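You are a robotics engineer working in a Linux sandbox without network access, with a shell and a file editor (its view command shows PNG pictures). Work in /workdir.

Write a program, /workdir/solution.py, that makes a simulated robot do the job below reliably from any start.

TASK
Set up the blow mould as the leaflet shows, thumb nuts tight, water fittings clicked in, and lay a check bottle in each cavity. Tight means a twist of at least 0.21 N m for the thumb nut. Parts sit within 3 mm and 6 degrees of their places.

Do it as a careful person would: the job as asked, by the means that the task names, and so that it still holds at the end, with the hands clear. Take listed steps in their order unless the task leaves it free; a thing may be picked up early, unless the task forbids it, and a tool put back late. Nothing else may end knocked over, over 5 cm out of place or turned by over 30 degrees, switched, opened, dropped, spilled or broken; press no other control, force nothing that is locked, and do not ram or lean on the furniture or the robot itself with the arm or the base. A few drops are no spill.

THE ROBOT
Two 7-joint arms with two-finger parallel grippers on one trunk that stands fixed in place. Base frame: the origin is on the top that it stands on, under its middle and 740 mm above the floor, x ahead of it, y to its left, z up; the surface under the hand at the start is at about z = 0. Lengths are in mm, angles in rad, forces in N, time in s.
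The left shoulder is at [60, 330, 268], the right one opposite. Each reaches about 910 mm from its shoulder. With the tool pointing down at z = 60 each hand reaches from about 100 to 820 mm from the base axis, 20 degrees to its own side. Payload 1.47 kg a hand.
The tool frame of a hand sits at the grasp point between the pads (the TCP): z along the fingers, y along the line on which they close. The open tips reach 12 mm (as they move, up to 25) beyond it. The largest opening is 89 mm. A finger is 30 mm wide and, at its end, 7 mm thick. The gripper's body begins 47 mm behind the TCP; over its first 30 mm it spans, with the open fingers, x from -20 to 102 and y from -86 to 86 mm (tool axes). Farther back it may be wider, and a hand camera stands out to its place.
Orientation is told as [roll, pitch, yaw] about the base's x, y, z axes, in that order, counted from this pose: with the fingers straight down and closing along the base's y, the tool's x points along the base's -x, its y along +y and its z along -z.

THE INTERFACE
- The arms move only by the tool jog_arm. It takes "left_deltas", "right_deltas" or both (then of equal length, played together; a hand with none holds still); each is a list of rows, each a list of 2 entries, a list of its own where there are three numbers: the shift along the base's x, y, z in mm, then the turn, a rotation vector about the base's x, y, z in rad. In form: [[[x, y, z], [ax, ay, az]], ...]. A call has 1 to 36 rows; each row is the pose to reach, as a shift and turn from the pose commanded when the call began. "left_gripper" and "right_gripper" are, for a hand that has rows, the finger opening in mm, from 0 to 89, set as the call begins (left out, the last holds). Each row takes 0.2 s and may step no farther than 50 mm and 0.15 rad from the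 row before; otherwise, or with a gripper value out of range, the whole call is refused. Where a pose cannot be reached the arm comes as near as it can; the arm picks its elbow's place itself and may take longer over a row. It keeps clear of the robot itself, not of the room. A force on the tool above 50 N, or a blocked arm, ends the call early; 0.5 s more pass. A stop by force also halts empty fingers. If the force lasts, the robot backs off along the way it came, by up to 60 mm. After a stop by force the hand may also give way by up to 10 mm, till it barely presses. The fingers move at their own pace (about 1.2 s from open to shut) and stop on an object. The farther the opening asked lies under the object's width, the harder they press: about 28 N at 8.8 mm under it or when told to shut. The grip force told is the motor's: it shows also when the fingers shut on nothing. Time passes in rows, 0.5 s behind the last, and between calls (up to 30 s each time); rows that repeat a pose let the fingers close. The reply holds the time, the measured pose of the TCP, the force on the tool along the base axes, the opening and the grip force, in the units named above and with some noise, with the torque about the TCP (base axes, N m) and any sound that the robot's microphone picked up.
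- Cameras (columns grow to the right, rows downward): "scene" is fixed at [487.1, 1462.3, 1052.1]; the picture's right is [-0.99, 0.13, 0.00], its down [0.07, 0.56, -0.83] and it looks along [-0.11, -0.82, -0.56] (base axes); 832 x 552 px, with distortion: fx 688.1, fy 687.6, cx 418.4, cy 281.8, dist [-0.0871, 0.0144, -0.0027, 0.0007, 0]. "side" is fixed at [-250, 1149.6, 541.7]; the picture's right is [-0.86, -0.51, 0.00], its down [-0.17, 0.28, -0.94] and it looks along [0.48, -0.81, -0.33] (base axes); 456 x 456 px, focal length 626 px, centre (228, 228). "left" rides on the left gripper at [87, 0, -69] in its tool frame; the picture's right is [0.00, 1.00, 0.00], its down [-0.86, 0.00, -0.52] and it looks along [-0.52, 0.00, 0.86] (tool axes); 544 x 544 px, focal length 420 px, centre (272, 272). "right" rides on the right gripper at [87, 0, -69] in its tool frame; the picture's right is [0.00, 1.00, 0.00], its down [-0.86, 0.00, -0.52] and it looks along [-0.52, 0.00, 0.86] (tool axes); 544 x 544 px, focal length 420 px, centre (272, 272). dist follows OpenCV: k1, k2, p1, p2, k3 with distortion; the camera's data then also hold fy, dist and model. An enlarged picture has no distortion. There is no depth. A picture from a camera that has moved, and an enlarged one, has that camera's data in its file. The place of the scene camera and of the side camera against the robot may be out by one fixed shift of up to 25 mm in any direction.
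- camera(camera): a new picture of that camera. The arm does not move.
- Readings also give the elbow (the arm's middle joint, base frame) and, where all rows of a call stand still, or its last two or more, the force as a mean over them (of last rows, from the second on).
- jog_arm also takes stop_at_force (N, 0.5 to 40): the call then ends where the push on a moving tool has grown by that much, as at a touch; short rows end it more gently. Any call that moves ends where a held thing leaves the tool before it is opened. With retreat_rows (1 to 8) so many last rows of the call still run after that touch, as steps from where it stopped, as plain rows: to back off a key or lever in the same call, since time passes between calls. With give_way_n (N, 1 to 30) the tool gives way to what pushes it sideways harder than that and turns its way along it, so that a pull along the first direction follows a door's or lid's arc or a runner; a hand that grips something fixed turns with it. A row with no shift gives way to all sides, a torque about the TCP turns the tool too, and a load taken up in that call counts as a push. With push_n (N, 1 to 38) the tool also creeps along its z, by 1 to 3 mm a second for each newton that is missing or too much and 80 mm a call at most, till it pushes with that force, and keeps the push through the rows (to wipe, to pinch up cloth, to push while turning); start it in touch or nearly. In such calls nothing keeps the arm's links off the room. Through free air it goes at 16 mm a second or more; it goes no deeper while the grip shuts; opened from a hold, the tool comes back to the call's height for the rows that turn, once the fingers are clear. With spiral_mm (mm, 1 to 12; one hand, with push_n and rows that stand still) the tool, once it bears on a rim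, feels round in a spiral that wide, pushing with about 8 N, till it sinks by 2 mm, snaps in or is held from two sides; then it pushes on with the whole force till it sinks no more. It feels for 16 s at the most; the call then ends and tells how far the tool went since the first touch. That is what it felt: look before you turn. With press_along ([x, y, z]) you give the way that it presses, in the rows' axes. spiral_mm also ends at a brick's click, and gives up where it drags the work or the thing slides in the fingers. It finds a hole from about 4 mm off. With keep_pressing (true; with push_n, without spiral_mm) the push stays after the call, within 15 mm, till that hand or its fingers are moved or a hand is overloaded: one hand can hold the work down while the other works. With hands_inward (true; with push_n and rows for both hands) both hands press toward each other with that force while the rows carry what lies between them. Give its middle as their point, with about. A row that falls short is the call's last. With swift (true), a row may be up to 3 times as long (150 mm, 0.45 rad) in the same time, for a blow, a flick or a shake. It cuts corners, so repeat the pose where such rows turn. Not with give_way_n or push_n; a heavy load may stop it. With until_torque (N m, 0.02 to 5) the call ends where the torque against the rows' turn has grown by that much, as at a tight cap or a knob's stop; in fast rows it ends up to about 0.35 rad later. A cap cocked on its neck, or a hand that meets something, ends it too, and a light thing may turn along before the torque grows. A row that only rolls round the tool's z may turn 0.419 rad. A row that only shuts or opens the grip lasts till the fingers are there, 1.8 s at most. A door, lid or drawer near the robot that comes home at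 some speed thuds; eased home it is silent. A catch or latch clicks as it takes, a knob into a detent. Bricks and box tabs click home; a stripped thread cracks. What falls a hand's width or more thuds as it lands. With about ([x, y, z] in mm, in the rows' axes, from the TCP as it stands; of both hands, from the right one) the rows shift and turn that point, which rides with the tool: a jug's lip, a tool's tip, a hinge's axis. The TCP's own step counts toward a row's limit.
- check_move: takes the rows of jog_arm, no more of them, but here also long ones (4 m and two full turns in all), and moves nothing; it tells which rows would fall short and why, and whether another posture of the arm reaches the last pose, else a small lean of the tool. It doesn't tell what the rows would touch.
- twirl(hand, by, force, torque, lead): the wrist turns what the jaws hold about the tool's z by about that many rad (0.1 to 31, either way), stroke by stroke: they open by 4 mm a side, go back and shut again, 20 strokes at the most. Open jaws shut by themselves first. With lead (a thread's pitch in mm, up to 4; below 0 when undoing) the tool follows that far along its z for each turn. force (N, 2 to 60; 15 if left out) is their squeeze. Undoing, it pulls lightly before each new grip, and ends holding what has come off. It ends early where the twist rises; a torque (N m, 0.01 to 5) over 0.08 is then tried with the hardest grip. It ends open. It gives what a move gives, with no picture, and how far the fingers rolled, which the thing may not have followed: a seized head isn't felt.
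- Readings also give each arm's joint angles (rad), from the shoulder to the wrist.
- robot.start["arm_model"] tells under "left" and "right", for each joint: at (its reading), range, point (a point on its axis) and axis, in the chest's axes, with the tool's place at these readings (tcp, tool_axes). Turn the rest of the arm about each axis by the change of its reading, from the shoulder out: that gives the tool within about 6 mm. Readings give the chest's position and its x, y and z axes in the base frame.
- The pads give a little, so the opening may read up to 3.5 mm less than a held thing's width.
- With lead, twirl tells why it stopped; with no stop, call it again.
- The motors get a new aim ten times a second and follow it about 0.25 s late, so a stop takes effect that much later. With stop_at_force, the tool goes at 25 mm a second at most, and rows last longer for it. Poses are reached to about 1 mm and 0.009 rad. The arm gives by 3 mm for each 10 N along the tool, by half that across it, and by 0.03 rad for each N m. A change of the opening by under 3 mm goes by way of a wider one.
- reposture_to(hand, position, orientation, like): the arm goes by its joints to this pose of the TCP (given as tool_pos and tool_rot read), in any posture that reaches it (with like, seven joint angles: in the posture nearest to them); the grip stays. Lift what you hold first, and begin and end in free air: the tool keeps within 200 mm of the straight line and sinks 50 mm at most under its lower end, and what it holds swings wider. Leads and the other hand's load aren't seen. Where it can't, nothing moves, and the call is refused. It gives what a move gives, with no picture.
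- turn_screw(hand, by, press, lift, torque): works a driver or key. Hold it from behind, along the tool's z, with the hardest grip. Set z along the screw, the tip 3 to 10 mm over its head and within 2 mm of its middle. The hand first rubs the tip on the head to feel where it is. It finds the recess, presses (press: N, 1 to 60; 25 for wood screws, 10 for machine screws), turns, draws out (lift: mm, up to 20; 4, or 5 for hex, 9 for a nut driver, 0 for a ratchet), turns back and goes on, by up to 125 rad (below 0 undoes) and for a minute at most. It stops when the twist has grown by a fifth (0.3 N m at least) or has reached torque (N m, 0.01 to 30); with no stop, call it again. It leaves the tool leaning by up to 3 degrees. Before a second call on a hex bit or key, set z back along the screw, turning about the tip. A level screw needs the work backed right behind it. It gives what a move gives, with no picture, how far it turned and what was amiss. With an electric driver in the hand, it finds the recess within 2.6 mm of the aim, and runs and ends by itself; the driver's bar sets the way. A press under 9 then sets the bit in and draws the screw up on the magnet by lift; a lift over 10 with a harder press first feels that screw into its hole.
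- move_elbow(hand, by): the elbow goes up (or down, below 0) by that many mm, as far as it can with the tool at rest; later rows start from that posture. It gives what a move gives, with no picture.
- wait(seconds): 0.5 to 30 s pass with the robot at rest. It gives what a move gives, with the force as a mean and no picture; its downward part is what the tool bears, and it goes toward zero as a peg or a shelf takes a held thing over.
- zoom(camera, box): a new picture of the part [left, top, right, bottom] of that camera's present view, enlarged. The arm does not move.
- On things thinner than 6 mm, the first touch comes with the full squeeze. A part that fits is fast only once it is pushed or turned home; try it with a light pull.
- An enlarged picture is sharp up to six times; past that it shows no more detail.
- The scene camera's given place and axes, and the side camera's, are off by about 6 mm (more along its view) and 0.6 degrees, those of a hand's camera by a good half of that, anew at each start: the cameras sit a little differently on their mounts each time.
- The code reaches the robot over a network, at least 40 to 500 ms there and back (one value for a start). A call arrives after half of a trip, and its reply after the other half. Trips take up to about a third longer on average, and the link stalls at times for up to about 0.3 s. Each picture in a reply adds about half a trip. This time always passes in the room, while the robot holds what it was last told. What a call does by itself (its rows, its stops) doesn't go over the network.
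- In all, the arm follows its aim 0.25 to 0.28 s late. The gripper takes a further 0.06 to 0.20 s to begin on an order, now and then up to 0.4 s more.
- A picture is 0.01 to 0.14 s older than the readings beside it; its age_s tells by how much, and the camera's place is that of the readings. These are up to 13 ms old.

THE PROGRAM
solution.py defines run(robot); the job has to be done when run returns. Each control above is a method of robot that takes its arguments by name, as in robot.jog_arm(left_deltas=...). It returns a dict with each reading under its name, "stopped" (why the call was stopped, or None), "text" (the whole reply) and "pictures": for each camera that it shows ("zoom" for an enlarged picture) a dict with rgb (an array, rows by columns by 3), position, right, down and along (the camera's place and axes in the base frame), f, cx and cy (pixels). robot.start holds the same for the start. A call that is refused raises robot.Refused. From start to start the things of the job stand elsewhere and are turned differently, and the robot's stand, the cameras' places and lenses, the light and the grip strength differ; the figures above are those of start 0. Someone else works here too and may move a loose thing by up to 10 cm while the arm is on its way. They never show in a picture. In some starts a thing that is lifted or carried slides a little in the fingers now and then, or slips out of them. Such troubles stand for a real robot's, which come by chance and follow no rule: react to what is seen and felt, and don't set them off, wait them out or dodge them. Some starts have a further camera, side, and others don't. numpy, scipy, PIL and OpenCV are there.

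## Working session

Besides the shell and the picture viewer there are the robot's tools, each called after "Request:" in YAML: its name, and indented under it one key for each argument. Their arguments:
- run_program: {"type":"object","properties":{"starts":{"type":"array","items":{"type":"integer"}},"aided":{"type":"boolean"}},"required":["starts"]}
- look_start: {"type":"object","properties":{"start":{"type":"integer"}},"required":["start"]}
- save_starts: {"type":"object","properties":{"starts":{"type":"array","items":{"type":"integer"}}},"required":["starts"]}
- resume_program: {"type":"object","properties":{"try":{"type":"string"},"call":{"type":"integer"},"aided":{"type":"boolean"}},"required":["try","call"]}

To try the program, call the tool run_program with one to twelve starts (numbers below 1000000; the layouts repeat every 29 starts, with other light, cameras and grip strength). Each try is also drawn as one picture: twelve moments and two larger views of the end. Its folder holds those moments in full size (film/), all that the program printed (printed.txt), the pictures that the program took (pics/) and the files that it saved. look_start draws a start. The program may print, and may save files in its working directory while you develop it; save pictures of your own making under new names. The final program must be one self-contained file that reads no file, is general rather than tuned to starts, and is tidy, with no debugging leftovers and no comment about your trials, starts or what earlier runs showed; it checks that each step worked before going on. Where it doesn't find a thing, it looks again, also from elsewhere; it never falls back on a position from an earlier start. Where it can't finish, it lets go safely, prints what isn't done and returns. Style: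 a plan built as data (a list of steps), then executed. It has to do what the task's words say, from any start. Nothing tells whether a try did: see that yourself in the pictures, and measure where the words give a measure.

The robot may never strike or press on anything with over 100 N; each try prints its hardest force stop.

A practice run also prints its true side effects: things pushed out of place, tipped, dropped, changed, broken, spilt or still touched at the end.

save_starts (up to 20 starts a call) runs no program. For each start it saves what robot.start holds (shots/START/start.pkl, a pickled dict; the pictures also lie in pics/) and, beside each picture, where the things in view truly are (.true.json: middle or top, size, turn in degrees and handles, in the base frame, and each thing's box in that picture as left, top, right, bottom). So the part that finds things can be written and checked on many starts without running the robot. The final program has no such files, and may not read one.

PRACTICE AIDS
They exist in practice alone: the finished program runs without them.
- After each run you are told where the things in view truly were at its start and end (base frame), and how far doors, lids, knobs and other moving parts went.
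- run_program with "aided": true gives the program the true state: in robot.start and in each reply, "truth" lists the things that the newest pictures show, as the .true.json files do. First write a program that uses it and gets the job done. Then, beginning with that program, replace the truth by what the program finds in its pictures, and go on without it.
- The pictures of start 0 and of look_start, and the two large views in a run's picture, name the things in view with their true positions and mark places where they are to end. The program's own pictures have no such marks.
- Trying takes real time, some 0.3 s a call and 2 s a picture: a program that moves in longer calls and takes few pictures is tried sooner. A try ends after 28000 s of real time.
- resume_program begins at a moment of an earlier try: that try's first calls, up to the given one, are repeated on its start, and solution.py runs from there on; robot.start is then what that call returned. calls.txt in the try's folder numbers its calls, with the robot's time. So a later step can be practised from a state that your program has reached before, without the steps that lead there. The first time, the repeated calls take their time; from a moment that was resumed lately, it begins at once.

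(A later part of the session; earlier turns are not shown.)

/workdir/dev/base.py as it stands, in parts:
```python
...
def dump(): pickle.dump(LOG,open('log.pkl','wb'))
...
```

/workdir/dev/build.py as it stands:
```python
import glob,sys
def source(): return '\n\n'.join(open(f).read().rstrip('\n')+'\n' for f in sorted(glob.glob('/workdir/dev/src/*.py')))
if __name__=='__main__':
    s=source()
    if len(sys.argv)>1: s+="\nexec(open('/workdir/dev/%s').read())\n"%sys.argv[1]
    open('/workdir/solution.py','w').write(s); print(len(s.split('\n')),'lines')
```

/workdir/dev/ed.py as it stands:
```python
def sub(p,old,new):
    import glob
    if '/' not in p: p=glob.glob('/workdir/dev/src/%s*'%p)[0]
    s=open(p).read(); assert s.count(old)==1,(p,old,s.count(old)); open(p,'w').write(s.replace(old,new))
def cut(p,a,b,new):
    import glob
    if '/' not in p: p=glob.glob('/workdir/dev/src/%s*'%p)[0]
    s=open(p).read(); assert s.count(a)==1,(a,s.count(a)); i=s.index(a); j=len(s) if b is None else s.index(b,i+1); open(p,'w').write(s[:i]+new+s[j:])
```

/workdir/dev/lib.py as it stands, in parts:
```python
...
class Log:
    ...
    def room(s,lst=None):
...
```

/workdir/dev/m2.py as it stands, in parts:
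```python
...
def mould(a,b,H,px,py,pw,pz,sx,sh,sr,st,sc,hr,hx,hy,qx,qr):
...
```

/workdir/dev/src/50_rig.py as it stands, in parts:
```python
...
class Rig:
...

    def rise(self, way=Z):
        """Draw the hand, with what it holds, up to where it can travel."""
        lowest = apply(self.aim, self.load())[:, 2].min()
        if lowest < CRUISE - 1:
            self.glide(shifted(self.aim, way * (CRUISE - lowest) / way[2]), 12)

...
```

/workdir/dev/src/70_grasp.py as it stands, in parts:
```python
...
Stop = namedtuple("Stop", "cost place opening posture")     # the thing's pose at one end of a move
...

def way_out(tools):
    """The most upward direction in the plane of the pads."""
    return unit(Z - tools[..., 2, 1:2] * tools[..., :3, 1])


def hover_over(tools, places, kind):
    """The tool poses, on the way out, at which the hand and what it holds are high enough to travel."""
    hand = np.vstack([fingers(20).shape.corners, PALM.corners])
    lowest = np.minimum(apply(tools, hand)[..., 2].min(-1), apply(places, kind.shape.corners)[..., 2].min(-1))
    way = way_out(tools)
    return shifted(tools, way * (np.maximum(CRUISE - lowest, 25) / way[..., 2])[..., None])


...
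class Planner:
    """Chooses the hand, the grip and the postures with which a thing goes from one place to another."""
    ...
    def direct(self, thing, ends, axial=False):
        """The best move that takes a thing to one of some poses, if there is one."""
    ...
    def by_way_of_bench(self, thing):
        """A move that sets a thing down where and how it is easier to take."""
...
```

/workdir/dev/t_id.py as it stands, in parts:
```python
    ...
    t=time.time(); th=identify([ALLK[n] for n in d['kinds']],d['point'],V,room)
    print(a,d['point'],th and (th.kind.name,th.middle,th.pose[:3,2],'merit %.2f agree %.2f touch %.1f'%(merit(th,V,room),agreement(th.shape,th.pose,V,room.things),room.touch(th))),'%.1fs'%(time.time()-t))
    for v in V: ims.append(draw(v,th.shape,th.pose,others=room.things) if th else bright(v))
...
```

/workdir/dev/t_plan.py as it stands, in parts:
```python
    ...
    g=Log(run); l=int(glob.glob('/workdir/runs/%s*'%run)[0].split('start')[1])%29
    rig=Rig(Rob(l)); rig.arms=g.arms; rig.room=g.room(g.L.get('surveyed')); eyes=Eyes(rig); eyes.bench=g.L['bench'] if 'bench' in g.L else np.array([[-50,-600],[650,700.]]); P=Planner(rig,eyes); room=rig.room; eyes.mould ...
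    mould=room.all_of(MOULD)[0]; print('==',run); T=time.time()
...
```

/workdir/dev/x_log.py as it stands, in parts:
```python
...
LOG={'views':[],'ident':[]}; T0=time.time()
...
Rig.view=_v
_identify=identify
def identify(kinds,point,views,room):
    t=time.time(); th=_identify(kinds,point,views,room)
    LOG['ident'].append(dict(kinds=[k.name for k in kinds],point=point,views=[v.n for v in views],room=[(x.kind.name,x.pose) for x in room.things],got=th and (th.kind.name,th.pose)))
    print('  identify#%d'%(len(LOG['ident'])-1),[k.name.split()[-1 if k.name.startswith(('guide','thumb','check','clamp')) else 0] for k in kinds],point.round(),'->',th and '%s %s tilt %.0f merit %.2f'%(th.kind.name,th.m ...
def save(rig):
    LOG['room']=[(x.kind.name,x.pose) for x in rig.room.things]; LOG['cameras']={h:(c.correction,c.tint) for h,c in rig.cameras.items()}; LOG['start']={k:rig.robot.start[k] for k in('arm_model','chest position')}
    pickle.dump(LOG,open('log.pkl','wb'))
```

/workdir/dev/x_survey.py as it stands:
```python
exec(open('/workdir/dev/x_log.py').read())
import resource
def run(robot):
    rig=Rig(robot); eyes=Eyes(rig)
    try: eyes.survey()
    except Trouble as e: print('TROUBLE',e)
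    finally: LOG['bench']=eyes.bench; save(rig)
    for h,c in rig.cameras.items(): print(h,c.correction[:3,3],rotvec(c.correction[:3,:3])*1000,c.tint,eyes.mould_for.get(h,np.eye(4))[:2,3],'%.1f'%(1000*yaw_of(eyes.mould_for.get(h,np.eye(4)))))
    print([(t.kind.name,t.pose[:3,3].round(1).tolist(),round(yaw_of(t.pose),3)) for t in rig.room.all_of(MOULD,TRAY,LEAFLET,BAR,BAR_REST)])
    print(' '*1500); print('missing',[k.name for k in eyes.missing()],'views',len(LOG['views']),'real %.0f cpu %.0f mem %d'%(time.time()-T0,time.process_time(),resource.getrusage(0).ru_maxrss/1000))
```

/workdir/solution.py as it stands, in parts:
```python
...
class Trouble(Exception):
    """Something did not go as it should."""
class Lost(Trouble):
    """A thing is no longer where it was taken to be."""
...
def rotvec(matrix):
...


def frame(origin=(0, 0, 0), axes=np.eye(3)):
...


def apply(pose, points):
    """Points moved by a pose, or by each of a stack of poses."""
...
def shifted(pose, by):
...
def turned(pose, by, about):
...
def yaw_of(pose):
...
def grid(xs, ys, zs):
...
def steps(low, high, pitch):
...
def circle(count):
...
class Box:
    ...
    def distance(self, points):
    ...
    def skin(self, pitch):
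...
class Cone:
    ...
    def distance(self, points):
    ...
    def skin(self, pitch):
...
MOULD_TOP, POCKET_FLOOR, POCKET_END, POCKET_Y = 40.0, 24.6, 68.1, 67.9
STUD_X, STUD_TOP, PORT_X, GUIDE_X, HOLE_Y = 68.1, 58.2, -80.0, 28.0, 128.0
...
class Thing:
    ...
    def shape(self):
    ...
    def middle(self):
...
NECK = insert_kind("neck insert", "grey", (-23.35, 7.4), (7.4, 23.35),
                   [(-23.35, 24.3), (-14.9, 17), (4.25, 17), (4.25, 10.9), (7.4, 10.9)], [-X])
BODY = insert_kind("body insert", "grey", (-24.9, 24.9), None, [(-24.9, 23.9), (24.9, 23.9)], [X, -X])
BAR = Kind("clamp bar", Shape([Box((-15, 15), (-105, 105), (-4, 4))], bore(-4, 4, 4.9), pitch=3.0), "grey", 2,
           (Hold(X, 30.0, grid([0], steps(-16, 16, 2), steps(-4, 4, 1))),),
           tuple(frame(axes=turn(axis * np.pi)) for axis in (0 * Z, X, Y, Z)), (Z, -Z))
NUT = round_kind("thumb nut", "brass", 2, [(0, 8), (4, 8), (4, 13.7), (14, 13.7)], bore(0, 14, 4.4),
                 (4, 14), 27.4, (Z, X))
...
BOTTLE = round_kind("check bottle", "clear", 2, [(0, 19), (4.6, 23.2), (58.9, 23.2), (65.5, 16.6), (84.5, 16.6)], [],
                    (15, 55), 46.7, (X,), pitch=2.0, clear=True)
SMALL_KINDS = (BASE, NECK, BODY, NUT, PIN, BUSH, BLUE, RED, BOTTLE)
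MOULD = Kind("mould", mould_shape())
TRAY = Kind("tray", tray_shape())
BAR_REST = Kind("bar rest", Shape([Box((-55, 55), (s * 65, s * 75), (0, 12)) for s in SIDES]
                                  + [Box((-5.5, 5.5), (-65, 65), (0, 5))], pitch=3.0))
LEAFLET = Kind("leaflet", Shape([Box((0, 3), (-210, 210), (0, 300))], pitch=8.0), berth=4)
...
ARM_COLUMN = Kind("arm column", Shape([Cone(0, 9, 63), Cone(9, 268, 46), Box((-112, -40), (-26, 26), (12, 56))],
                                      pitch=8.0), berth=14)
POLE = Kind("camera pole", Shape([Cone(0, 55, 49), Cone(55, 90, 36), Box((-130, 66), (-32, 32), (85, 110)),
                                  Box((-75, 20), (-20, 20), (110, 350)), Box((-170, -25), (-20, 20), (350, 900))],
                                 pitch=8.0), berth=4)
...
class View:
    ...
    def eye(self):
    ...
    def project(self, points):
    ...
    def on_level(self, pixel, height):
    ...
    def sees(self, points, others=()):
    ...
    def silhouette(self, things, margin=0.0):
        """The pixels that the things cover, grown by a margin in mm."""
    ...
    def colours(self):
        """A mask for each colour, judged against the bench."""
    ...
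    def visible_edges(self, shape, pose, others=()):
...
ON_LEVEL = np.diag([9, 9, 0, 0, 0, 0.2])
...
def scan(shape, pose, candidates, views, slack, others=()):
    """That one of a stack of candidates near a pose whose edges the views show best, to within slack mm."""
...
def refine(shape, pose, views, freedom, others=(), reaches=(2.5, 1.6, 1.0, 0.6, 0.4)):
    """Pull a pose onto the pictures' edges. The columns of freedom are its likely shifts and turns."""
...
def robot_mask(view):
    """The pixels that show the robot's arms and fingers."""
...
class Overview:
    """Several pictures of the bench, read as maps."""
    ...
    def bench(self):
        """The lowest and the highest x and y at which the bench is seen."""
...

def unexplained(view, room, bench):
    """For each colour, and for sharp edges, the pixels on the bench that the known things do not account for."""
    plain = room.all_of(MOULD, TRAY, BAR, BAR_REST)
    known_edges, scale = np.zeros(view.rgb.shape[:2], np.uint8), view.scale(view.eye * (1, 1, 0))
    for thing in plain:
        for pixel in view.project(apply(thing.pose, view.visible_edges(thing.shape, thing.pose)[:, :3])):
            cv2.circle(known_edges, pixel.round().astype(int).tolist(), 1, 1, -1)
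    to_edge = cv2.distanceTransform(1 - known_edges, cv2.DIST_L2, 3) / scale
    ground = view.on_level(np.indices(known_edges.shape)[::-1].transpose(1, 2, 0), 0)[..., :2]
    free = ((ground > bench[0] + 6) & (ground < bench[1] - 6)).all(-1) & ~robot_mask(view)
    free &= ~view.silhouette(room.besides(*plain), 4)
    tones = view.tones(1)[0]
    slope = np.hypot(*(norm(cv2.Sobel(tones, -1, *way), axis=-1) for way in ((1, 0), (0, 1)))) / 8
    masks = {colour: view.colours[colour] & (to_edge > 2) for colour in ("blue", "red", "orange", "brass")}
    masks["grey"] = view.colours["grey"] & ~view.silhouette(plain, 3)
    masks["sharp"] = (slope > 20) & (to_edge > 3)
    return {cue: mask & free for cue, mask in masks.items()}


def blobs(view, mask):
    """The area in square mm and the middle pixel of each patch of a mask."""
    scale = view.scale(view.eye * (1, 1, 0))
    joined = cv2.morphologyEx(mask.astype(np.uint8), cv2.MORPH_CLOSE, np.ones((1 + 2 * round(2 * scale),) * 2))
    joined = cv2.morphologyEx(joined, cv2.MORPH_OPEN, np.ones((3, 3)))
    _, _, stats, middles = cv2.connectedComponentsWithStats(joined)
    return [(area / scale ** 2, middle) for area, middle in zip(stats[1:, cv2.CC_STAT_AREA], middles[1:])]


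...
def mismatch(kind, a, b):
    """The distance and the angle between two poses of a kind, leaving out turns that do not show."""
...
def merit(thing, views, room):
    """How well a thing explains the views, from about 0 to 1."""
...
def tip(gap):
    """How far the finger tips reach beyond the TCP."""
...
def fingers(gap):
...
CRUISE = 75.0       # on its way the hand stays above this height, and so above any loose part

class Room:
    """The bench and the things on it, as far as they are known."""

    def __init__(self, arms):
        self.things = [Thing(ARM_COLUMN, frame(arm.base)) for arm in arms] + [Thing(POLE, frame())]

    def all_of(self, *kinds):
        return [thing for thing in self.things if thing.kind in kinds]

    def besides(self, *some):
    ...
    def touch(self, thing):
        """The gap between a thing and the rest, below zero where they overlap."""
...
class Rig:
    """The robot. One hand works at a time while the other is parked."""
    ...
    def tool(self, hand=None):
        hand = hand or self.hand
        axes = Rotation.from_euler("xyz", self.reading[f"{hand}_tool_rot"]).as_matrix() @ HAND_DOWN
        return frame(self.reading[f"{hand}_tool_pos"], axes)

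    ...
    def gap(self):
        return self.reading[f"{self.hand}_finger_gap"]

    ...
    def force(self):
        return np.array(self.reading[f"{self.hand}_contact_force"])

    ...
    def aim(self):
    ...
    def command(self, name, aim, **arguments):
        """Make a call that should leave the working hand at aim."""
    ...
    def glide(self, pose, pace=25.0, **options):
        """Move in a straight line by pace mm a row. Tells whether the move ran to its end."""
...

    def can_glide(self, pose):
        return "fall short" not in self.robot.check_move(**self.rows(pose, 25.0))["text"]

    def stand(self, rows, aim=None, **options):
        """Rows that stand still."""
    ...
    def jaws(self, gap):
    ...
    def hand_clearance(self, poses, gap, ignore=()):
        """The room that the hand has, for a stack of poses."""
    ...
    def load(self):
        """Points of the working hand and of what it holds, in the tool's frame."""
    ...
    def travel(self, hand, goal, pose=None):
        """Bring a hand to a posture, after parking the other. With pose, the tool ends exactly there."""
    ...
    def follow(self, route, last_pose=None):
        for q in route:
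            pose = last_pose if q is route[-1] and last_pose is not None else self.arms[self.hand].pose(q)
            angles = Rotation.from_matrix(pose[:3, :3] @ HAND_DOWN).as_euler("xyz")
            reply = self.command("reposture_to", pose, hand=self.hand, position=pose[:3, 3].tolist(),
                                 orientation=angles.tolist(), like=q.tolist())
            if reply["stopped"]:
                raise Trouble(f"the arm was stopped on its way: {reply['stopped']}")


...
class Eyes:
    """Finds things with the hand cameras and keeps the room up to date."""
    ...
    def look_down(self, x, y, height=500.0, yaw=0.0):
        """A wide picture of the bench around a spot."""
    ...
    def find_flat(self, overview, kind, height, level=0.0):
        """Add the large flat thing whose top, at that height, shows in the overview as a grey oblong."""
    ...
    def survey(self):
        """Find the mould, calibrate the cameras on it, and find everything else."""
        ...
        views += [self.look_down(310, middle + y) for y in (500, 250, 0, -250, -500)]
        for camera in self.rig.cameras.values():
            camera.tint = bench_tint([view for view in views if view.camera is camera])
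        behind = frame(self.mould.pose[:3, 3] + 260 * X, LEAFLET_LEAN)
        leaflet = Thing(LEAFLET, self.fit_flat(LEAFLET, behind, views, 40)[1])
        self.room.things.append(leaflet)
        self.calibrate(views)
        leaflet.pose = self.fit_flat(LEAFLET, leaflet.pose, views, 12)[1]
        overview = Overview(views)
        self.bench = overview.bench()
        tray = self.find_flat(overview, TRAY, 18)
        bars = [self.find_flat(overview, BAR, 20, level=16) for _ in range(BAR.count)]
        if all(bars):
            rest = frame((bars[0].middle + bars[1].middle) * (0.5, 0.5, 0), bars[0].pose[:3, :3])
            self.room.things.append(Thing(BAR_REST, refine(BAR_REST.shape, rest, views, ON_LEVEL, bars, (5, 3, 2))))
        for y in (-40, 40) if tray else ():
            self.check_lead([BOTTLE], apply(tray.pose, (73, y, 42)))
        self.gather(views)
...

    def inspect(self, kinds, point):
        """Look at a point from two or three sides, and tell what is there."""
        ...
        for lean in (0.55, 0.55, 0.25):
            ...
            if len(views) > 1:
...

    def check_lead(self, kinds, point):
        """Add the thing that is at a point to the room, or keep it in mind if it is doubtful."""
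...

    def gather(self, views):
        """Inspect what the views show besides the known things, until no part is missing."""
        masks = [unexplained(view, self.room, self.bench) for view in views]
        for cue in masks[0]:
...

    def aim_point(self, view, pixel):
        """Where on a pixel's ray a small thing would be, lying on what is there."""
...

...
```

```bash
cd /workdir; python3 - <<'E'
import sys; sys.path.insert(0,'dev')
from ed import *
cut('35','def unexplained(','def blobs(','''def unexplained(view, room, bench):
    """For each colour, and for sharp edges, the pixels on the bench that the known things do not account for."""
    plain = room.all_of(MOULD, TRAY, BAR, BAR_REST)
    known_edges, scale = np.zeros(view.rgb.shape[:2], np.uint8), view.scale(view.eye * (1, 1, 0))
    for thing in plain:
        for pixel in view.project(apply(thing.pose, view.visible_edges(thing.shape, thing.pose)[:, :3])):
            cv2.circle(known_edges, pixel.round().astype(int).tolist(), 1, 1, -1)
    to_edge = cv2.distanceTransform(1 - known_edges, cv2.DIST_L2, 3) / scale
    ground = view.on_level(np.indices(known_edges.shape)[::-1].transpose(1, 2, 0), 0)[..., :2]
    free = ((ground > bench[0] + 6) & (ground < bench[1] - 6)).all(-1) & ~robot_mask(view)
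    free &= ~view.silhouette(room.besides(*plain, *room.all_of(NECK, BODY)), 4)
    beside_inserts = ~view.silhouette(room.all_of(NECK, BODY), 4)
    tones = view.tones(1)[0]
    slope = np.hypot(*(norm(cv2.Sobel(tones, -1, *way), axis=-1) for way in ((1, 0), (0, 1)))) / 8
    masks = {colour: view.colours[colour] & (to_edge > 2) for colour in ("blue", "red", "orange", "brass")}
    masks["grey"] = view.colours["grey"] & ~view.silhouette(plain, 3) & beside_inserts
    masks["sharp"] = (slope > 20) & (to_edge > 3) & beside_inserts
    return {cue: mask & free for cue, mask in masks.items()}


''')
cut('60','        overview = Overview(views)\n','    def inspect(','''        self.bench = Overview(views).bench()
        self.gather(views)
        self.search()

    def missing(self):
        return [kind for kind in (*SMALL_KINDS, BAR) if len(self.room.all_of(kind)) < kind.count]

    def search(self, near=None):
        """Look over the bench, first near a point, until no part is missing. In the end the doubtful ones count."""
        ys = self.mould.pose[1, 3] + np.array([500, 250, 0, -250, -500])
        rounds = [[(310, y, 500, 0) for y in ys], [(x, y, 400, yaw) for x, yaw in ((170, 1.5), (470, -1.5)) for y in ys]]
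        if near is not None:
            rounds.insert(0, [(np.clip(near[0], 200, 450), near[1] + y, 450, 0) for y in (-70, 70)])
        for spots in rounds:
            views = []
            for spot in spots if self.missing() else ():
                with contextlib.suppress(Trouble):
                    views.append(self.look_down(*spot))
            if views:
                self.forget_moved(views)
                self.gather(views)
        for thing in sorted(self.doubts, key=lambda doubt: -doubt.merit):
            if thing.kind in self.missing() and self.room.touch(thing) > -3:
                self.room.things.append(thing)
        self.doubts = []

    def forget_moved(self, views):
        """Take those loose things out of the room that the views no longer show in their places."""
        for thing in self.room.all_of(*SMALL_KINDS, BAR, TRAY):
            others, marks = self.room.besides(thing), apply(thing.pose, thing.shape.skin[::5])
            clear = [view for view in views if view.sees(marks, others).mean() > 0.6
                     and not robot_mask(view)[view.silhouette([thing])].any()]
            if clear and not thing.placed and agreement(thing.shape, thing.pose, clear, others, 1.2) < 0.25:
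                self.room.things.remove(thing)

    def find_again(self, thing):
        """Look for a thing where it last was, and then farther off."""
        self.room.things.remove(thing)
        last = thing.middle
        if self.room.touch(thing) > 5:
            last = self.resting_point(last + np.outer(np.arange(0, last[2], 2), -Z))
        found = self.check_lead([thing.kind], last)
        if found:
            found.rechecked = norm(found.middle - thing.middle) < 3
        self.search(last)

''')
cut('60','    def gather(self','        masks = [unexplained','''    def gather_flat(self, views):
        """Find the tray with its bottles, and the bars on their rest."""
        overview = Overview(views)
        tray = not self.room.all_of(TRAY) and self.find_flat(overview, TRAY, 18)
        while BAR in self.missing() and self.find_flat(overview, BAR, 20, level=16):
            bars = [bar for bar in self.room.all_of(BAR) if not bar.placed]
            if len(bars) == BAR.count and not self.room.all_of(BAR_REST):
                rest = frame((bars[0].middle + bars[1].middle) * (0.5, 0.5, 0), bars[0].pose[:3, :3])
                rest = refine(BAR_REST.shape, rest, views, ON_LEVEL, bars, (5, 3, 2))
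                self.room.things.append(Thing(BAR_REST, rest))
        for y in (-40, 40):
            if tray and BOTTLE in self.missing():
                self.check_lead([BOTTLE], apply(tray.pose, (73, y, 42)))

    def gather(self, views):
        """Inspect what the views show besides the known things, until no part is missing."""
        self.gather_flat(views)
''')
cut('60','    def aim_point(',None,'''    def resting_point(self, points):
        """The first of some falling points at which a small thing would lie on what is there."""
        below = points - Z * 17
        return points[np.argmax(self.room.distance(below, self.room.all_of(ARM_COLUMN, POLE, LEAFLET)) < 0)]

    def aim_point(self, view, pixel):
        return self.resting_point(view.on_level(np.tile(pixel, (40, 1)), np.linspace(100, 0, 40)[:, None]))

    # ---- close looks from where the hand is

    def sight(self, thing, span):
        """The thing as one picture shows it within span mm of where it is taken to be, with its merit."""
        view, others = self.rig.view(thing.middle, thing.shape.radius + span + 8), self.room.besides(thing)
        shifts = grid(*[steps(-span, span, 1)] * 2, [0])
        scanned = scan(thing.shape, thing.pose, shifted(np.tile(thing.pose, (len(shifts), 1, 1)), shifts),
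                       [view], 0.7, others)
        fits = [refine(thing.shape, pose, [view], ON_LEVEL, others, (1.6, 1.0, 0.6, 0.4))
                for pose in (thing.pose, scanned)]
        scores = [agreement(thing.shape, pose, [view], others, 0.5) for pose in fits]
        better = int(scores[1] > scores[0] + 0.03)
        return Thing(thing.kind, fits[better], (view,), scores[better])

    def check_grasp(self):
        """Measure how the held thing sits in the fingers."""
        rig, thing, tool = self.rig, self.rig.held, self.rig.tool()
        view, others = rig.view(thing.middle, thing.shape.radius + 14), self.room.besides(thing)
        pads = apply(tool, Z * (tip(rig.gap) - 6))
        slides = grid(steps(-8, 8, 1), [0], steps(-12, 12, 1)) @ tool[:3, :3].T
        near = np.vstack([shifted(np.tile(turned(thing.pose, tool[:3, 1] * t, pads), (len(slides), 1, 1)), slides)
                          for t in steps(-0.3, 0.3, 0.06)])
        scanned = scan(thing.shape, thing.pose, near, [view], 0.6, others)
        freedom = np.kron(np.eye(2), tool[:3, :3]) @ np.diag([1.0, 0.3, 1.0, 0.004, 0.05, 0.004])
        fits = [refine(thing.shape, pose, [view], freedom, others, (1.6, 1.0, 0.6, 0.4, 0.3))
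                for pose in (thing.pose, scanned)]
        scores = [agreement(thing.shape, pose, [view], others) for pose in fits]
        better = int(scores[1] > scores[0] + 0.03)
        if scores[better] < 0.35:
            raise Trouble(f"the {thing.kind.name} does not sit in the fingers as it should")
        thing.pose, rig.grasp = fits[better], inv(fits[better]) @ tool

    def mould_error(self, point):
        """The correction that a picture from here gives for places on the mould near a point."""
        view, others = self.rig.view(point, 90), self.room.besides(self.mould)
        known = self.mould_for[self.rig.hand]
        pose = refine(MOULD.shape, known, [view], ON_LEVEL / 8, others, (1.6, 1.0, 0.6, 0.4))
        is_sound = norm(apply(pose @ inv(known), point) - point) < 2.5 and agreement(
            MOULD.shape, pose, [view], others) > 0.4
        return (pose if is_sound else known) @ inv(self.mould.pose)
''')
open('dev/src/80_work.py','w').write('''# ---------------------------------------------------------------- doing the steps

ATTEMPTS = 10
TIGHT = 0.32        # N m, with a margin over what the task asks
THREAD_LEAD = 1.25


class Worker:
    """Carries out the steps of the plan."""

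    def __init__(self, robot):
        self.rig = Rig(robot)
        self.room, self.eyes = self.rig.room, Eyes(self.rig)
        self.planner = Planner(self.rig, self.eyes)
        self.fitted = {}        # the part of each step that is done, by the step's name
        self.origin = None      # where the held thing was taken from

    def carry_out(self, step):
        """Work at a step until its part is seen to sit in its place."""
        for _ in range(ATTEMPTS):
            try:
                try:
                    self.advance(step)
                except Lost:
                    raise
                except Trouble as trouble:
                    print(f"{step.name}: {trouble}")
                    self.put_back()
            except Lost as lost:
                print(f"{step.name}: {lost}")
                self.clear_off()
                self.eyes.find_again(lost.thing)
            if step.name in self.fitted:
                return
        raise Trouble(f"gave up on the {step.name}")

    def goal(self, step):
        return self.eyes.mould.pose @ step.place

    def part_for(self, step):
        if not any(not thing.placed for thing in self.room.all_of(step.kind)):
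            self.eyes.search()
        loose = [thing for thing in self.room.all_of(step.kind) if not thing.placed]
        if not loose:
            raise Trouble(f"no {step.kind.name} is to be found")
        return min(loose, key=lambda thing: norm(thing.pose[:3, 3] - self.goal(step)[:3, 3]))

    def advance(self, step):
        """Bring a step's part to its place, or at least to where it is easier to take."""
        thing = self.part_for(step)
        ends = shifted(self.goal(step), Z * step.drop) @ np.array(step.kind.likes)
        move = self.planner.direct(thing, ends, axial=step.kind is NUT)
        if move is None:
            move = self.planner.by_way_of_bench(thing)
            self.pick_up(thing, move)
            self.carry(move)
            self.set_down(move.end.place, move.end.opening)
            self.eyes.find_again(thing)
            return
        self.pick_up(thing, move)
        self.carry(move)
        getattr(self, step.action)(step, thing, shifted(move.end.place, -Z * step.drop), move.end.opening)
        self.confirm(step, thing)

    def confirm(self, step, thing):
        """See that a part sits in its place."""
        goal = self.eyes.mould_for[self.rig.hand] @ step.place
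        thing.pose = goal
        seen = self.eyes.sight(thing, 3)
        if seen.merit < 0.45 or norm(seen.middle - thing.middle) > 2.0:
            raise Lost(thing, "is not seen in its place")
        thing.pose, thing.placed, self.fitted[step.name] = seen.pose, True, thing

    # ---- taking and leaving

    def pick_up(self, thing, move):
        rig, start, grip = self.rig, move.start, move.grip
        self.planner.failed.append((move.hand, start.place @ grip.pose))
        rig.travel(move.hand, start.posture, hover_over(start.place @ grip.pose, start.place, thing.kind))
        rig.jaws(start.opening)
        seen = self.eyes.sight(thing, 8)
        if seen.merit < 0.45 and not thing.rechecked:
            self.planner.failed.pop()
            raise Lost(thing, "is not where it was")
        place = seen.pose @ inv(thing.pose) @ start.place if seen.merit > 0.45 else start.place
        thing.pose, tool = place, place @ grip.pose
        if rig.hand_clearance(tool[None], start.opening, [thing])[0] < -0.5 or not rig.can_glide(tool):
            raise Trouble(f"the hand does not get at the {thing.kind.name}")
        if not rig.approach(tool, way_out(tool), 16):
            raise Lost(thing, "could not be reached")
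        rig.jaws(0)
        if not -3.5 < rig.gap - grip.width < 2:
            rig.jaws(start.opening)
            raise Lost(thing, "was not gripped squarely")
        self.planner.failed.pop()
        self.origin = Stop(0, place, start.opening, start.posture)
        rig.take(thing, grip.pose)
        rig.rise()

    def carry(self, move):
        end = move.end
        self.rig.travel(move.hand, end.posture, hover_over(end.place @ move.grip.pose, end.place, self.rig.held.kind))

    def set_down(self, place, opening):
        rig = self.rig
        self.eyes.check_grasp()
        rig.approach(shifted(place, -Z) @ rig.grasp, way_out(place @ rig.grasp), 10, force=2.5)
        self.let_go(opening)

    def let_go(self, opening):
        self.rig.held = None
        self.rig.jaws(opening)
        self.rig.rise()

    def put_back(self):
        """Return what the hand holds to where it was taken from."""
        rig, thing, origin = self.rig, self.rig.held, self.origin
        rig.rise()
        if thing:
            rig.travel(rig.hand, origin.posture, hover_over(origin.place @ rig.grasp, origin.place, thing.kind))
            rig.approach(origin.place @ rig.grasp, way_out(origin.place @ rig.grasp), 10, force=2.5)
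            self.let_go(origin.opening)
            raise Lost(thing, "was put back")

    def clear_off(self):
        self.rig.rise()

    # ---- fitting

    def insert(self, step, place, leads=(), depth=0.0):
        """Lower the held part by way of some offsets to depth mm above its place, feeling for the seat at need.

        Gives the place as the hand's camera has it.
        """
        rig, thing, hover = self.rig, self.rig.held, self.rig.aim
        for _ in range(3):
            self.eyes.check_grasp()
            seat = self.eyes.mould_error(apply(place, thing.shape.middle)) @ place
            way = [shifted(seat, offset) @ rig.grasp for offset in leads or [Z * (step.entry + 3)]]
            if rig.hand_clearance((shifted(seat, Z * (depth + step.drop)) @ rig.grasp)[None], rig.gap, [thing])[0] < -1:
                raise Trouble(f"the {thing.kind.name} has slid too far in the fingers")
            if all(rig.glide(tool, 4, stop_at_force=4) for tool in way):
                rig.trim()
                rig.glide(shifted(rig.aim, Z * (seat[2, 3] + depth - 0.7 - thing.pose[2, 3])), 1.5, stop_at_force=4)
                if thing.pose[2, 3] - seat[2, 3] > max(step.entry - 4, depth + 1.5):
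                    rig.stand(2, push_n=9, spiral_mm=3.5, press_along=[0, 0, -1])
                if thing.pose[2, 3] - seat[2, 3] < max(step.entry - 4, depth + 1.5):
                    return seat
            rig.glide(shifted(rig.aim, Z * (hover[2, 3] - rig.aim[2, 3])), 8)
        raise Trouble(f"the {thing.kind.name} does not go in")

    def set_in(self, step, thing, place, opening):
        self.insert(step, place)
        self.let_go(opening)

    def push_to_end(self, step, thing, place, opening):
        """Lower an insert a little short of its end of the pocket, and slide it up to that end."""
        rig, outward = self.rig, self.eyes.mould.pose[:3, 0] * np.sign(step.place[0, 3])
        self.insert(step, shifted(place, -4 * outward), depth=2.5)
        rig.glide(shifted(rig.aim, 5.5 * outward), 1, stop_at_force=7)
        rig.glide(shifted(rig.aim, -Z * 3), 1, stop_at_force=5)
        self.let_go(opening)

    def lay_on_stud(self, step, thing, place, opening):
        """Bring a bar down beside the inserts' blocks, and in over its stud."""
        outward, over_stud = self.eyes.mould.pose[:3, 0] * np.sign(step.place[0, 3]), STUD_TOP - MOULD_TOP + 2
        self.insert(step, place, [Z * (step.entry + 5) + 3 * outward, Z * over_stud + 3 * outward, Z * over_stud],
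                    depth=1)
        self.let_go(opening)

    def screw_down(self, step, thing, place, opening):
        rig = self.rig
        self.insert(step, place, depth=step.entry - 1.5)
        rig.held = None
        for _ in range(8):
            reply = rig.command("twirl", None, hand=rig.hand, by=20, lead=THREAD_LEAD, torque=TIGHT)
            if reply["stopped"]:
                break
        self.let_go(opening)

    def click_in(self, step, thing, place, opening):
        self.insert(step, place, depth=6)
        reply = self.rig.stand(6, push_n=30, press_along=[0, 0, -1])
        self.let_go(opening)

    def lay_in_cavity(self, step, thing, place, opening):
        self.insert(step, place, depth=step.drop)
        self.let_go(opening)
''')
cut('50','    def rise(self','    def can_glide','''    def approach(self, pose, way, last, force=4.0):
        """Come to a pose against a direction, carefully over the last mm. Tells whether nothing was in the way."""
        if not self.glide(shifted(pose, way * last), 5, stop_at_force=force):
            return False
        offset = self.trim()
        self.glide(shifted(pose, offset), 2.5, stop_at_force=force)
        return norm((self.tool() - pose)[:3, 3]) < 2.5

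    def trim(self):
        """Aim off by part of the error with which the tool stands. Gives that offset."""
        offset = 0.6 * (self.aim - self.tool())[:3, 3]
        if norm(offset) < 0.3:
            return 0 * offset
        self.glide(shifted(self.aim, offset))
        return offset

    def rise(self):
        """Draw the hand, with what it holds, up to where it can travel."""
        lowest, way = apply(self.aim, self.load())[:, 2].min(), way_out(self.aim)
        if lowest < CRUISE - 1:
            self.glide(shifted(self.aim, way * (CRUISE - lowest) / way[2]), 10)

    def take(self, thing, grip):
        """Note that the jaws have shut on a thing, and so have centred and squared it."""
        slide = (inv(thing.pose @ grip) @ self.tool())[:3, 3] * (1, 0, 1)
        self.held, self.grasp, self.held_gap = thing, grip @ frame(slide), self.gap

''')
s=open('dev/src/70_grasp.py').read()
i=s.index('def way_out'); j=s.index('def hover_over')
w=s[i:j]; open('dev/src/70_grasp.py','w').write(s[:i]+s[j:])
sub('50','class Room:',w+'class Room:')
open('dev/src/95_run.py','w').write('''def run(robot):
    worker = Worker(robot)
    try:
        worker.eyes.survey()
        for step in PLAN:
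            worker.carry_out(step)
    except Trouble as trouble:
        print(f"Stopped: {trouble}.")
    for step in PLAN:
        if step.name not in worker.fitted:
            print(f"Not done: {step.name}.")
''')
E
cat > dev/x_work.py <<'E'
exec(open('/workdir/dev/x_log.py').read())
import resource,traceback,re,sys,io
VERB=open('verbose.txt','w')
def vp(*a): print(*a,file=VERB,flush=True)
NC=[0]; TRUTH={}
class Spy:
    def __init__(s,r): s.r=r; s.start=r.start; s.Refused=r.Refused
    def __getattr__(s,n):
        f=getattr(s.r,n)
        def g(**k):
            out=f(**k); NC[0]+=1
            if 'truth' in out: TRUTH['now']=out['truth']
            if n in('jog_arm','twirl','reposture_to'):
                h=W[0].rig.hand; d=k.get(h+'_deltas'); opts={a:b for a,b in k.items() if not a.endswith('_deltas') and a not in('like','orientation','position','hand')}
                extra=[l for l in out['text'].split('\n') if not re.match(r'(t|left_\w+( angles)?|right_\w+( angles)?|chest \w+):',l)]
                vp('   #%d'%NC[0],n[:5],h[0],np.round(d[-1][0],1) if d else '',len(d) if d else '',opts or '','->',np.array(out[h+'_tool_pos']),'F',np.array(out[h+'_contact_force']),'gap',out[h+'_finger_gap'],' | '.join(extra)[:400])
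            return out
        return g
W=[]
def wrap(cls,name,after):
    f=getattr(cls,name)
    def g(self,*a,**k):
        pre=self.rig.grasp.copy() if self.rig.grasp is not None else None; t=time.time()
        r=f(self,*a,**k); after(self,a,r,pre,time.time()-t); return r
    setattr(cls,name,g)
def tilt(p): return np.degrees(np.arccos(np.clip(-p[2,2],-1,1)))
def a_direct(s,a,m,pre,t):
    if m: vp(' move',a[0].kind.name,a[0].middle.round(),'%s c%.1f(%.1f %.1f %.1f) tilt %.0f->%.0f open %.0f tip %s end %s %.0fs'%(m.hand,m.cost,m.grip.cost,m.start.cost,m.end.cost,tilt(m.start.place@m.grip.pose),tilt(m.end.place@m.grip.pose),m.start.opening-m.grip.width,(m.grip.pose[:3,3]+tip(m.grip.width)*m.grip.pose[:3,2]).round(0),m.end.place[:3,3].round(0),t))
wrap(Planner,'direct',a_direct)
def a_sight(s,a,r,pre,t):
    vp('  sight v%d'%r.views[0].n,a[0].kind.name,'shift',r.middle-a[0].middle,'turn %.3f'%mismatch(r.kind,r.pose,a[0].pose)[1],'merit %.2f'%r.merit); LOG.setdefault('sights',[]).append((r.views[0].n,r.kind.name,a[0].pose,r.pose,[(x.kind.name,x.pose) for x in s.room.besides(a[0])]))
wrap(Eyes,'sight',a_sight)
_agree=agreement; LAST=[]
def agreement(*a,**k):
    r=_agree(*a,**k); LAST.append(r); del LAST[:-3]; return r
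_cg=Eyes.check_grasp
def cg(s):
    pre=s.rig.grasp.copy(); th=s.rig.held; p0=th.pose
    try: _cg(s)
    finally:
        d=inv(s.rig.grasp)@pre; m=apply(inv(pre),th.shape.middle)
        vp('  grasp v%d'%(len(LOG['views'])-1),'slide',apply(d,m)-m,'turn',rotvec(d[:3,:3])*1000,'agree',np.array(LAST[-2:])); LOG.setdefault('grasps',[]).append((len(LOG['views'])-1,th.kind.name,p0,th.pose,[(x.kind.name,x.pose) for x in s.room.besides(th)]))
Eyes.check_grasp=cg
wrap(Eyes,'mould_error',lambda s,a,r,pre,t: vp('  mould v%d'%(len(LOG['views'])-1),'vs own',apply(r@s.mould.pose@inv(s.mould_for[s.rig.hand]),a[0])-a[0],'vs mean',apply(r,a[0])-a[0],'yaw %.1f'%(1000*yaw_of(r)),'agree %.2f'%LAST[-1]))
_print=print
def print(*a,**k):
    if 'file' in k: return _print(*a,**k)
    vp(*a)
    if not str(a[0]).startswith('  identify'): _print('#%d'%NC[0],*a,**k)
_co=Worker.carry_out
def snap(w): pickle.dump(dict(room=[(x.kind.name,x.pose,x.placed,x.merit) for x in w.room.things],cams={h:(c.correction,c.tint) for h,c in w.rig.cameras.items()},mf=w.eyes.mould_for,bench=w.eyes.bench,aims=w.rig.aims,hand=w.rig.hand,parked=w.rig.parked,fitted={k:w.room.things.index(t) for k,t in w.fitted.items()},start={k:W[1][k] for k in('arm_model','chest position')},call=NC[0],tool=w.rig.tool()),open('snap%d.pkl'%NC[0],'wb'))
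def co(s,step):
    if 'surveyed' not in LOG: LOG['surveyed']=[(x.kind.name,x.pose) for x in s.room.things]; LOG['bench']=s.eyes.bench
    vp('== STEP',step.name,'call',NC[0],'real %.0f'%(time.time()-T0)); snap(s); _co(s,step)
Worker.carry_out=co
_init=Worker.__init__
def init(s,robot):
    W.append(s); W.append(robot.start)
    import os
    if 'arm_model' not in robot.start or robot.start['t']>1:
        kinds={k.name:k for k in (*SMALL_KINDS,BAR,MOULD,TRAY,BAR_REST,LEAFLET,ARM_COLUMN,POLE)}
        d=pickle.load(open(open('/workdir/dev/resume.txt').read().strip(),'rb')); robot.start={**robot.start,**d['start']}; W[1]=robot.start
        _init(s,robot); s.room.things[:]=[Thing(kinds[n],p,placed=pl,merit=m) for n,p,pl,m in d['room']]
        for h,(c,t) in d['cams'].items(): s.rig.cameras[h].correction,s.rig.cameras[h].tint=c,t
        s.eyes.mould=s.room.all_of(MOULD)[0]; s.eyes.mould_for=d['mf']; s.eyes.bench=d['bench']; s.rig.aims=d['aims']; s.rig.hand=d['hand']; s.rig.parked=d['parked']; NC[0]=d['call']
        s.fitted={k:s.room.things[i] for k,i in d['fitted'].items()}; s.eyes.survey=lambda:None
        co0=Worker.carry_out; Worker.carry_out=lambda self,st: None if st.name in self.fitted else co0(self,st)
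    else: _init(s,robot)
Worker.__init__=init
_run=run
def run(robot):
    try: _run(Spy(robot))
    except Exception: print(traceback.format_exc())
    finally: save(W[0].rig)
    _print(' '*1200); _print('fitted',len(W[0].fitted),'calls',NC[0],'views',len(LOG['views']),'real %.0f cpu %.0f mem %d'%(time.time()-T0,time.process_time(),resource.getrusage(0).ru_maxrss/1000))
E
python3 dev/build.py x_work.py; python3 -c "
import ast;ast.parse(open('solution.py').read())"; python3 -m pyflakes solution.py 2>&1 | head
```

```text
1904 lines
python3.13: No module named pyflakes
```

Request:
run_program:
  starts: [2,6,17,20]
  aided: true

```text
start 2: the program ran to its end; ended at 1092 s after 552 calls; force stops 0; side effects: none; picture: runs/023_start2/film.png
truly, at the start (base frame, mm): base insert middle [322.0, 279.0, 19.0], turned 147.0 degrees; base insert middle [252.0, 139.0, 19.0], turned -29.0 degrees; body insert middle [406.0, 86.0, 19.0], turned -86.0 degrees; body insert middle [503.0, 69.0, 19.0], turned 45.0 degrees; neck insert middle [110.0, 147.0, 19.0], turned 44.0 degrees; neck insert middle [558.0, 252.0, 19.0], turned -63.0 degrees; clamp bar middle [456.0, -116.0, 16.0], turned -90.0 degrees; guide pin middle [498.0, -488.0, 28.0], turned -114.0 degrees; guide bush middle [345.0, -596.0, 18.0], turned -119.0 degrees; check bottle middle [383.0, -421.0, 42.0], turned -90.0 degrees; clamp bar middle [520.0, -116.0, 16.0], turned -90.0 degrees; guide pin middle [524.0, -364.0, 28.0], turned -123.0 degrees; guide bush middle [465.0, -357.0, 18.0], turned 110.0 degrees; check bottle middle [383.0, -501.0, 42.0], turned -90.0 degrees; thumb nut middle [198.0, -587.0, 7.0], turned -15.0 degrees; blue water fitting middle [399.0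, -649.0, 18.0], turned 13.0 degrees
truly, at the end (base frame, mm): base insert middle [256.0, -218.0, 43.0], turned -90.0 degrees; base insert middle [256.0, -82.0, 43.0], turned -89.0 degrees; body insert middle [301.0, -82.0, 43.0], turned -90.0 degrees; body insert middle [301.0, -218.0, 43.0], turned 90.0 degrees; neck insert middle [350.0, -82.0, 43.0], turned -90.0 degrees; neck insert middle [350.0, -218.0, 43.0], turned -90.0 degrees; clamp bar middle [373.0, -151.0, 44.0], turned -90.0 degrees; guide pin middle [498.0, -488.0, 28.0], turned -114.0 degrees; guide bush middle [345.0, -596.0, 18.0], turned -119.0 degrees; check bottle middle [383.0, -421.0, 42.0], turned -90.0 degrees; clamp bar middle [237.0, -150.0, 44.0], turned -90.0 degrees; guide pin middle [524.0, -364.0, 28.0], turned -123.0 degrees; guide bush middle [465.0, -357.0, 18.0], turned 110.0 degrees; check bottle middle [383.0, -501.0, 42.0], turned -90.0 degrees; thumb nut middle [198.0, -587.0, 7.0], turned -15.0 degrees; blue water fitting middle [399.0, -649.0, 18.0], turned 13.0 degrees

#320 clamp bar on the far stud: the clamp bar was put back
#379 thumb nut on the far stud: the thumb nut is not seen in its place
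#405 thumb nut on the far stud: the thumb nut is not seen in its place
#434 thumb nut on the far stud: the thumb nut could not be reached
#449 thumb nut on the far stud: the thumb nut could not be reached
#464 thumb nut on the far stud: the thumb nut could not be reached
#482 thumb nut on the far stud: the thumb nut could not be reached
#496 thumb nut on the far stud: the thumb nut could not be reached
#510 thumb nut on the far stud: the thumb nut could not be reached
#528 thumb nut on the far stud: the thumb nut could not be reached
#544 thumb nut on the far stud: the thumb nut could not be reached
#552 Stopped: gave up on the thumb nut on the far stud.
#552 Not done: thumb nut on the far stud.
#552 Not done: thumb nut on the near stud.
#552 Not done: blue water fitting on the blue side.
#552 Not done: red water fitting on the red side.
#552 Not done: guide bush on the blue side.
#552 Not done: guide bush on the red side.
#552 Not done: guide pin on the blue side.
#552 Not done: guide pin on the red side.
#552 Not done: check bottle on the blue side.
#552 Not done: check bottle on the red side.
                                                                                                                                                                                                                                                                                                                                                                                                                                                                                                                                                                                                                                                                                                                                                                                                                                                                                                                                                                                                                                                                                                                                                                                                                                                
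fitted 8 calls 552 views 151 real 1317 cpu 222 mem 370

start 6: the program ran to its end; ended at 1281 s after 538 calls; force stops 0; side effects: none; picture: runs/023_start6/film.png
truly, at the start (base frame, mm): base insert middle [154.0, 21.0, 19.0], turned -120.0 degrees; base insert middle [449.0, 178.0, 19.0], turned -86.0 degrees; body insert middle [206.0, 221.0, 19.0], turned -120.0 degrees; body insert middle [619.0, 277.0, 19.0], turned 23.0 degrees; neck insert middle [323.0, 244.0, 19.0], turned -45.0 degrees; neck insert middle [58.0, 215.0, 19.0], turned 46.0 degrees; clamp bar middle [453.0, 10.0, 16.0], turned -90.0 degrees; guide pin middle [417.0, -199.0, 28.0], turned 103.0 degrees; guide bush middle [96.0, -190.0, 18.0], turned -34.0 degrees; check bottle middle [383.0, -321.0, 42.0], turned -90.0 degrees; clamp bar middle [517.0, 10.0, 16.0], turned -90.0 degrees; guide pin middle [527.0, -122.0, 28.0], turned 80.0 degrees; guide bush middle [404.0, -491.0, 18.0], turned 78.0 degrees; check bottle middle [383.0, -401.0, 42.0], turned -90.0 degrees; thumb nut middle [301.0, -382.0, 25.0], turned -166.0 degrees; blue water fitting middle [519.0, -266.0, 18.0], turned 126.0 degrees
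truly, at the end (base frame, mm): base insert middle [256.0, 18.0, 43.0], turned -90.0 degrees; base insert middle [256.0, -118.0, 43.0], turned -90.0 degrees; body insert middle [301.0, 18.0, 43.0], turned -90.0 degrees; body insert middle [300.0, -118.0, 43.0], turned -90.0 degrees; neck insert middle [350.0, 18.0, 43.0], turned -90.0 degrees; neck insert middle [350.0, -118.0, 43.0], turned -90.0 degrees; clamp bar middle [372.0, -50.0, 44.0], turned -90.0 degrees; guide pin middle [277.0, -178.0, 55.0], turned 109.0 degrees; guide bush middle [277.0, 78.0, 45.0], turned -34.0 degrees; check bottle middle [310.0, 18.0, 62.0], turned -90.0 degrees; clamp bar middle [237.0, -50.0, 44.0], turned -90.0 degrees; guide pin middle [333.0, 78.0, 55.0], turned 125.0 degrees; guide bush middle [333.0, -178.0, 45.0], turned -88.0 degrees; check bottle middle [310.0, -118.0, 62.0], turned -90.0 degrees; thumb nut middle [237.0, -50.0, 55.0], turned -123.0 degrees; blue water fitting middle [225.0, 78.0, 47.0], turned 95.0 degrees
#458 guide pin on the red side: the guide pin has slid too far in the fingers
#462 guide pin on the red side: the guide pin was put back
                                                                                                                                                                                                                                                                                                                                                                                                                                                                                                                                                                                                                                                                                                                                                                                                                                                                                                                                                                                                                                                                                                                                                                                                                                                
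fitted 18 calls 538 views 137 real 1471 cpu 117 mem 410

start 17: the program ran to its end; ended at 1216 s after 513 calls; force stops 0; side effects: none; picture: runs/023_start17/film.png
truly, at the start (base frame, mm): base insert middle [244.0, 539.0, 19.0], turned -12.0 degrees; base insert middle [428.0, 488.0, 19.0], turned 102.0 degrees; body insert middle [509.0, 489.0, 19.0], turned 146.0 degrees; body insert middle [163.0, 676.0, 19.0], turned -9.0 degrees; neck insert middle [113.0, 516.0, 19.0], turned -14.0 degrees; neck insert middle [400.0, 628.0, 19.0], turned -31.0 degrees; clamp bar middle [454.0, 311.0, 16.0], turned -87.0 degrees; guide pin middle [435.0, 73.0, 28.0], turned -46.0 degrees; guide bush middle [488.0, 88.0, 18.0], turned -14.0 degrees; check bottle middle [383.0, -21.0, 42.0], turned -90.0 degrees; clamp bar middle [518.0, 314.0, 16.0], turned -87.0 degrees; guide pin middle [169.0, 162.0, 28.0], turned -83.0 degrees; guide bush middle [475.0, -11.0, 18.0], turned 39.0 degrees; check bottle middle [383.0, -101.0, 42.0], turned -90.0 degrees; thumb nut middle [164.0, 249.0, 7.0], turned 71.0 degrees; blue water fitting middle [472.0, 163.0, 18.0], turned -105.0 degrees
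truly, at the end (base frame, mm): base insert middle [256.0, 318.0, 43.0], turned -91.0 degrees; base insert middle [256.0, 182.0, 43.0], turned -90.0 degrees; body insert middle [301.0, 318.0, 43.0], turned 89.0 degrees; body insert middle [300.0, 182.0, 43.0], turned -90.0 degrees; neck insert middle [350.0, 318.0, 43.0], turned -90.0 degrees; neck insert middle [350.0, 182.0, 43.0], turned -90.0 degrees; clamp bar middle [372.0, 250.0, 44.0], turned -90.0 degrees; guide pin middle [277.0, 122.0, 55.0], turned -46.0 degrees; guide bush middle [277.0, 378.0, 45.0], turned 30.0 degrees; check bottle middle [311.0, 318.0, 62.0], turned -90.0 degrees; clamp bar middle [238.0, 250.0, 44.0], turned -90.0 degrees; guide pin middle [333.0, 378.0, 55.0], turned 23.0 degrees; guide bush middle [333.0, 122.0, 45.0], turned 35.0 degrees; check bottle middle [310.0, 182.0, 68.0], turned -89.0 degrees; thumb nut middle [373.0, 250.0, 55.0], turned -169.0 degrees; blue water fitting middle [226.0, 376.0, 52.0], turned -50.0 degrees
                                                                                                                                                                                                                                                                                                                                                                                                                                                                                                                                                                                                                                                                                                                                                                                                                                                                                                                                                                                                                                                                                                                                                                                                                                                
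fitted 18 calls 513 views 122 real 1400 cpu 114 mem 382

start 20: the program ran to its end; ended at 1112 s after 502 calls; force stops 0; side effects: none; picture: runs/023_start20/film.png
truly, at the start (base frame, mm): base insert middle [149.0, -192.0, 19.0], turned -155.0 degrees; base insert middle [302.0, 247.0, 19.0], turned -174.0 degrees; body insert middle [509.0, 153.0, 19.0], turned 89.0 degrees; body insert middle [268.0, 102.0, 19.0], turned -118.0 degrees; neck insert middle [167.0, 128.0, 19.0], turned 150.0 degrees; neck insert middle [420.0, 183.0, 19.0], turned -172.0 degrees; clamp bar middle [453.0, -90.0, 16.0], turned -90.0 degrees; guide pin middle [458.0, -259.0, 28.0], turned -143.0 degrees; guide bush middle [308.0, -628.0, 18.0], turned -107.0 degrees; check bottle middle [383.0, -421.0, 42.0], turned -90.0 degrees; clamp bar middle [517.0, -90.0, 16.0], turned -90.0 degrees; guide pin middle [153.0, -269.0, 28.0], turned -8.0 degrees; guide bush middle [198.0, -601.0, 18.0], turned 4.0 degrees; check bottle middle [383.0, -501.0, 42.0], turned -90.0 degrees; thumb nut middle [218.0, -540.0, 25.0], turned -80.0 degrees; blue water fitting middle [171.0, -319.0, 18.0], turned 177.0 degrees
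truly, at the end (base frame, mm): base insert middle [256.0, -82.0, 43.0], turned -90.0 degrees; base insert middle [256.0, -218.0, 43.0], turned -90.0 degrees; body insert middle [301.0, -218.0, 43.0], turned 90.0 degrees; body insert middle [301.0, -82.0, 43.0], turned -90.0 degrees; neck insert middle [350.0, -218.0, 43.0], turned -90.0 degrees; neck insert middle [350.0, -82.0, 43.0], turned -90.0 degrees; clamp bar middle [373.0, -151.0, 44.0], turned -90.0 degrees; guide pin middle [333.0, -22.0, 55.0], turned -144.0 degrees; guide bush middle [333.0, -278.0, 45.0], turned -92.0 degrees; check bottle middle [311.0, -83.0, 62.0], turned -90.0 degrees; clamp bar middle [238.0, -149.0, 44.0], turned -90.0 degrees; guide pin middle [277.0, -278.0, 55.0], turned -82.0 degrees; guide bush middle [277.0, -22.0, 45.0], turned 32.0 degrees; check bottle middle [309.0, -218.0, 62.0], turned -90.0 degrees; thumb nut middle [237.0, -150.0, 55.0], turned -25.0 degrees; blue water fitting middle [225.0, -22.0, 47.0], turned 57.0 degrees
#439 guide pin on the red side: the hand does not get at the guide pin
                                                                                                                                                                                                                                                                                                                                                                                                                                                                                                                                                                                                                                                                                                                                                                                                                                                                                                                                                                                                                                                                                                                                                                                                                                                
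fitted 18 calls 502 views 118 real 1308 cpu 86 mem 379
```

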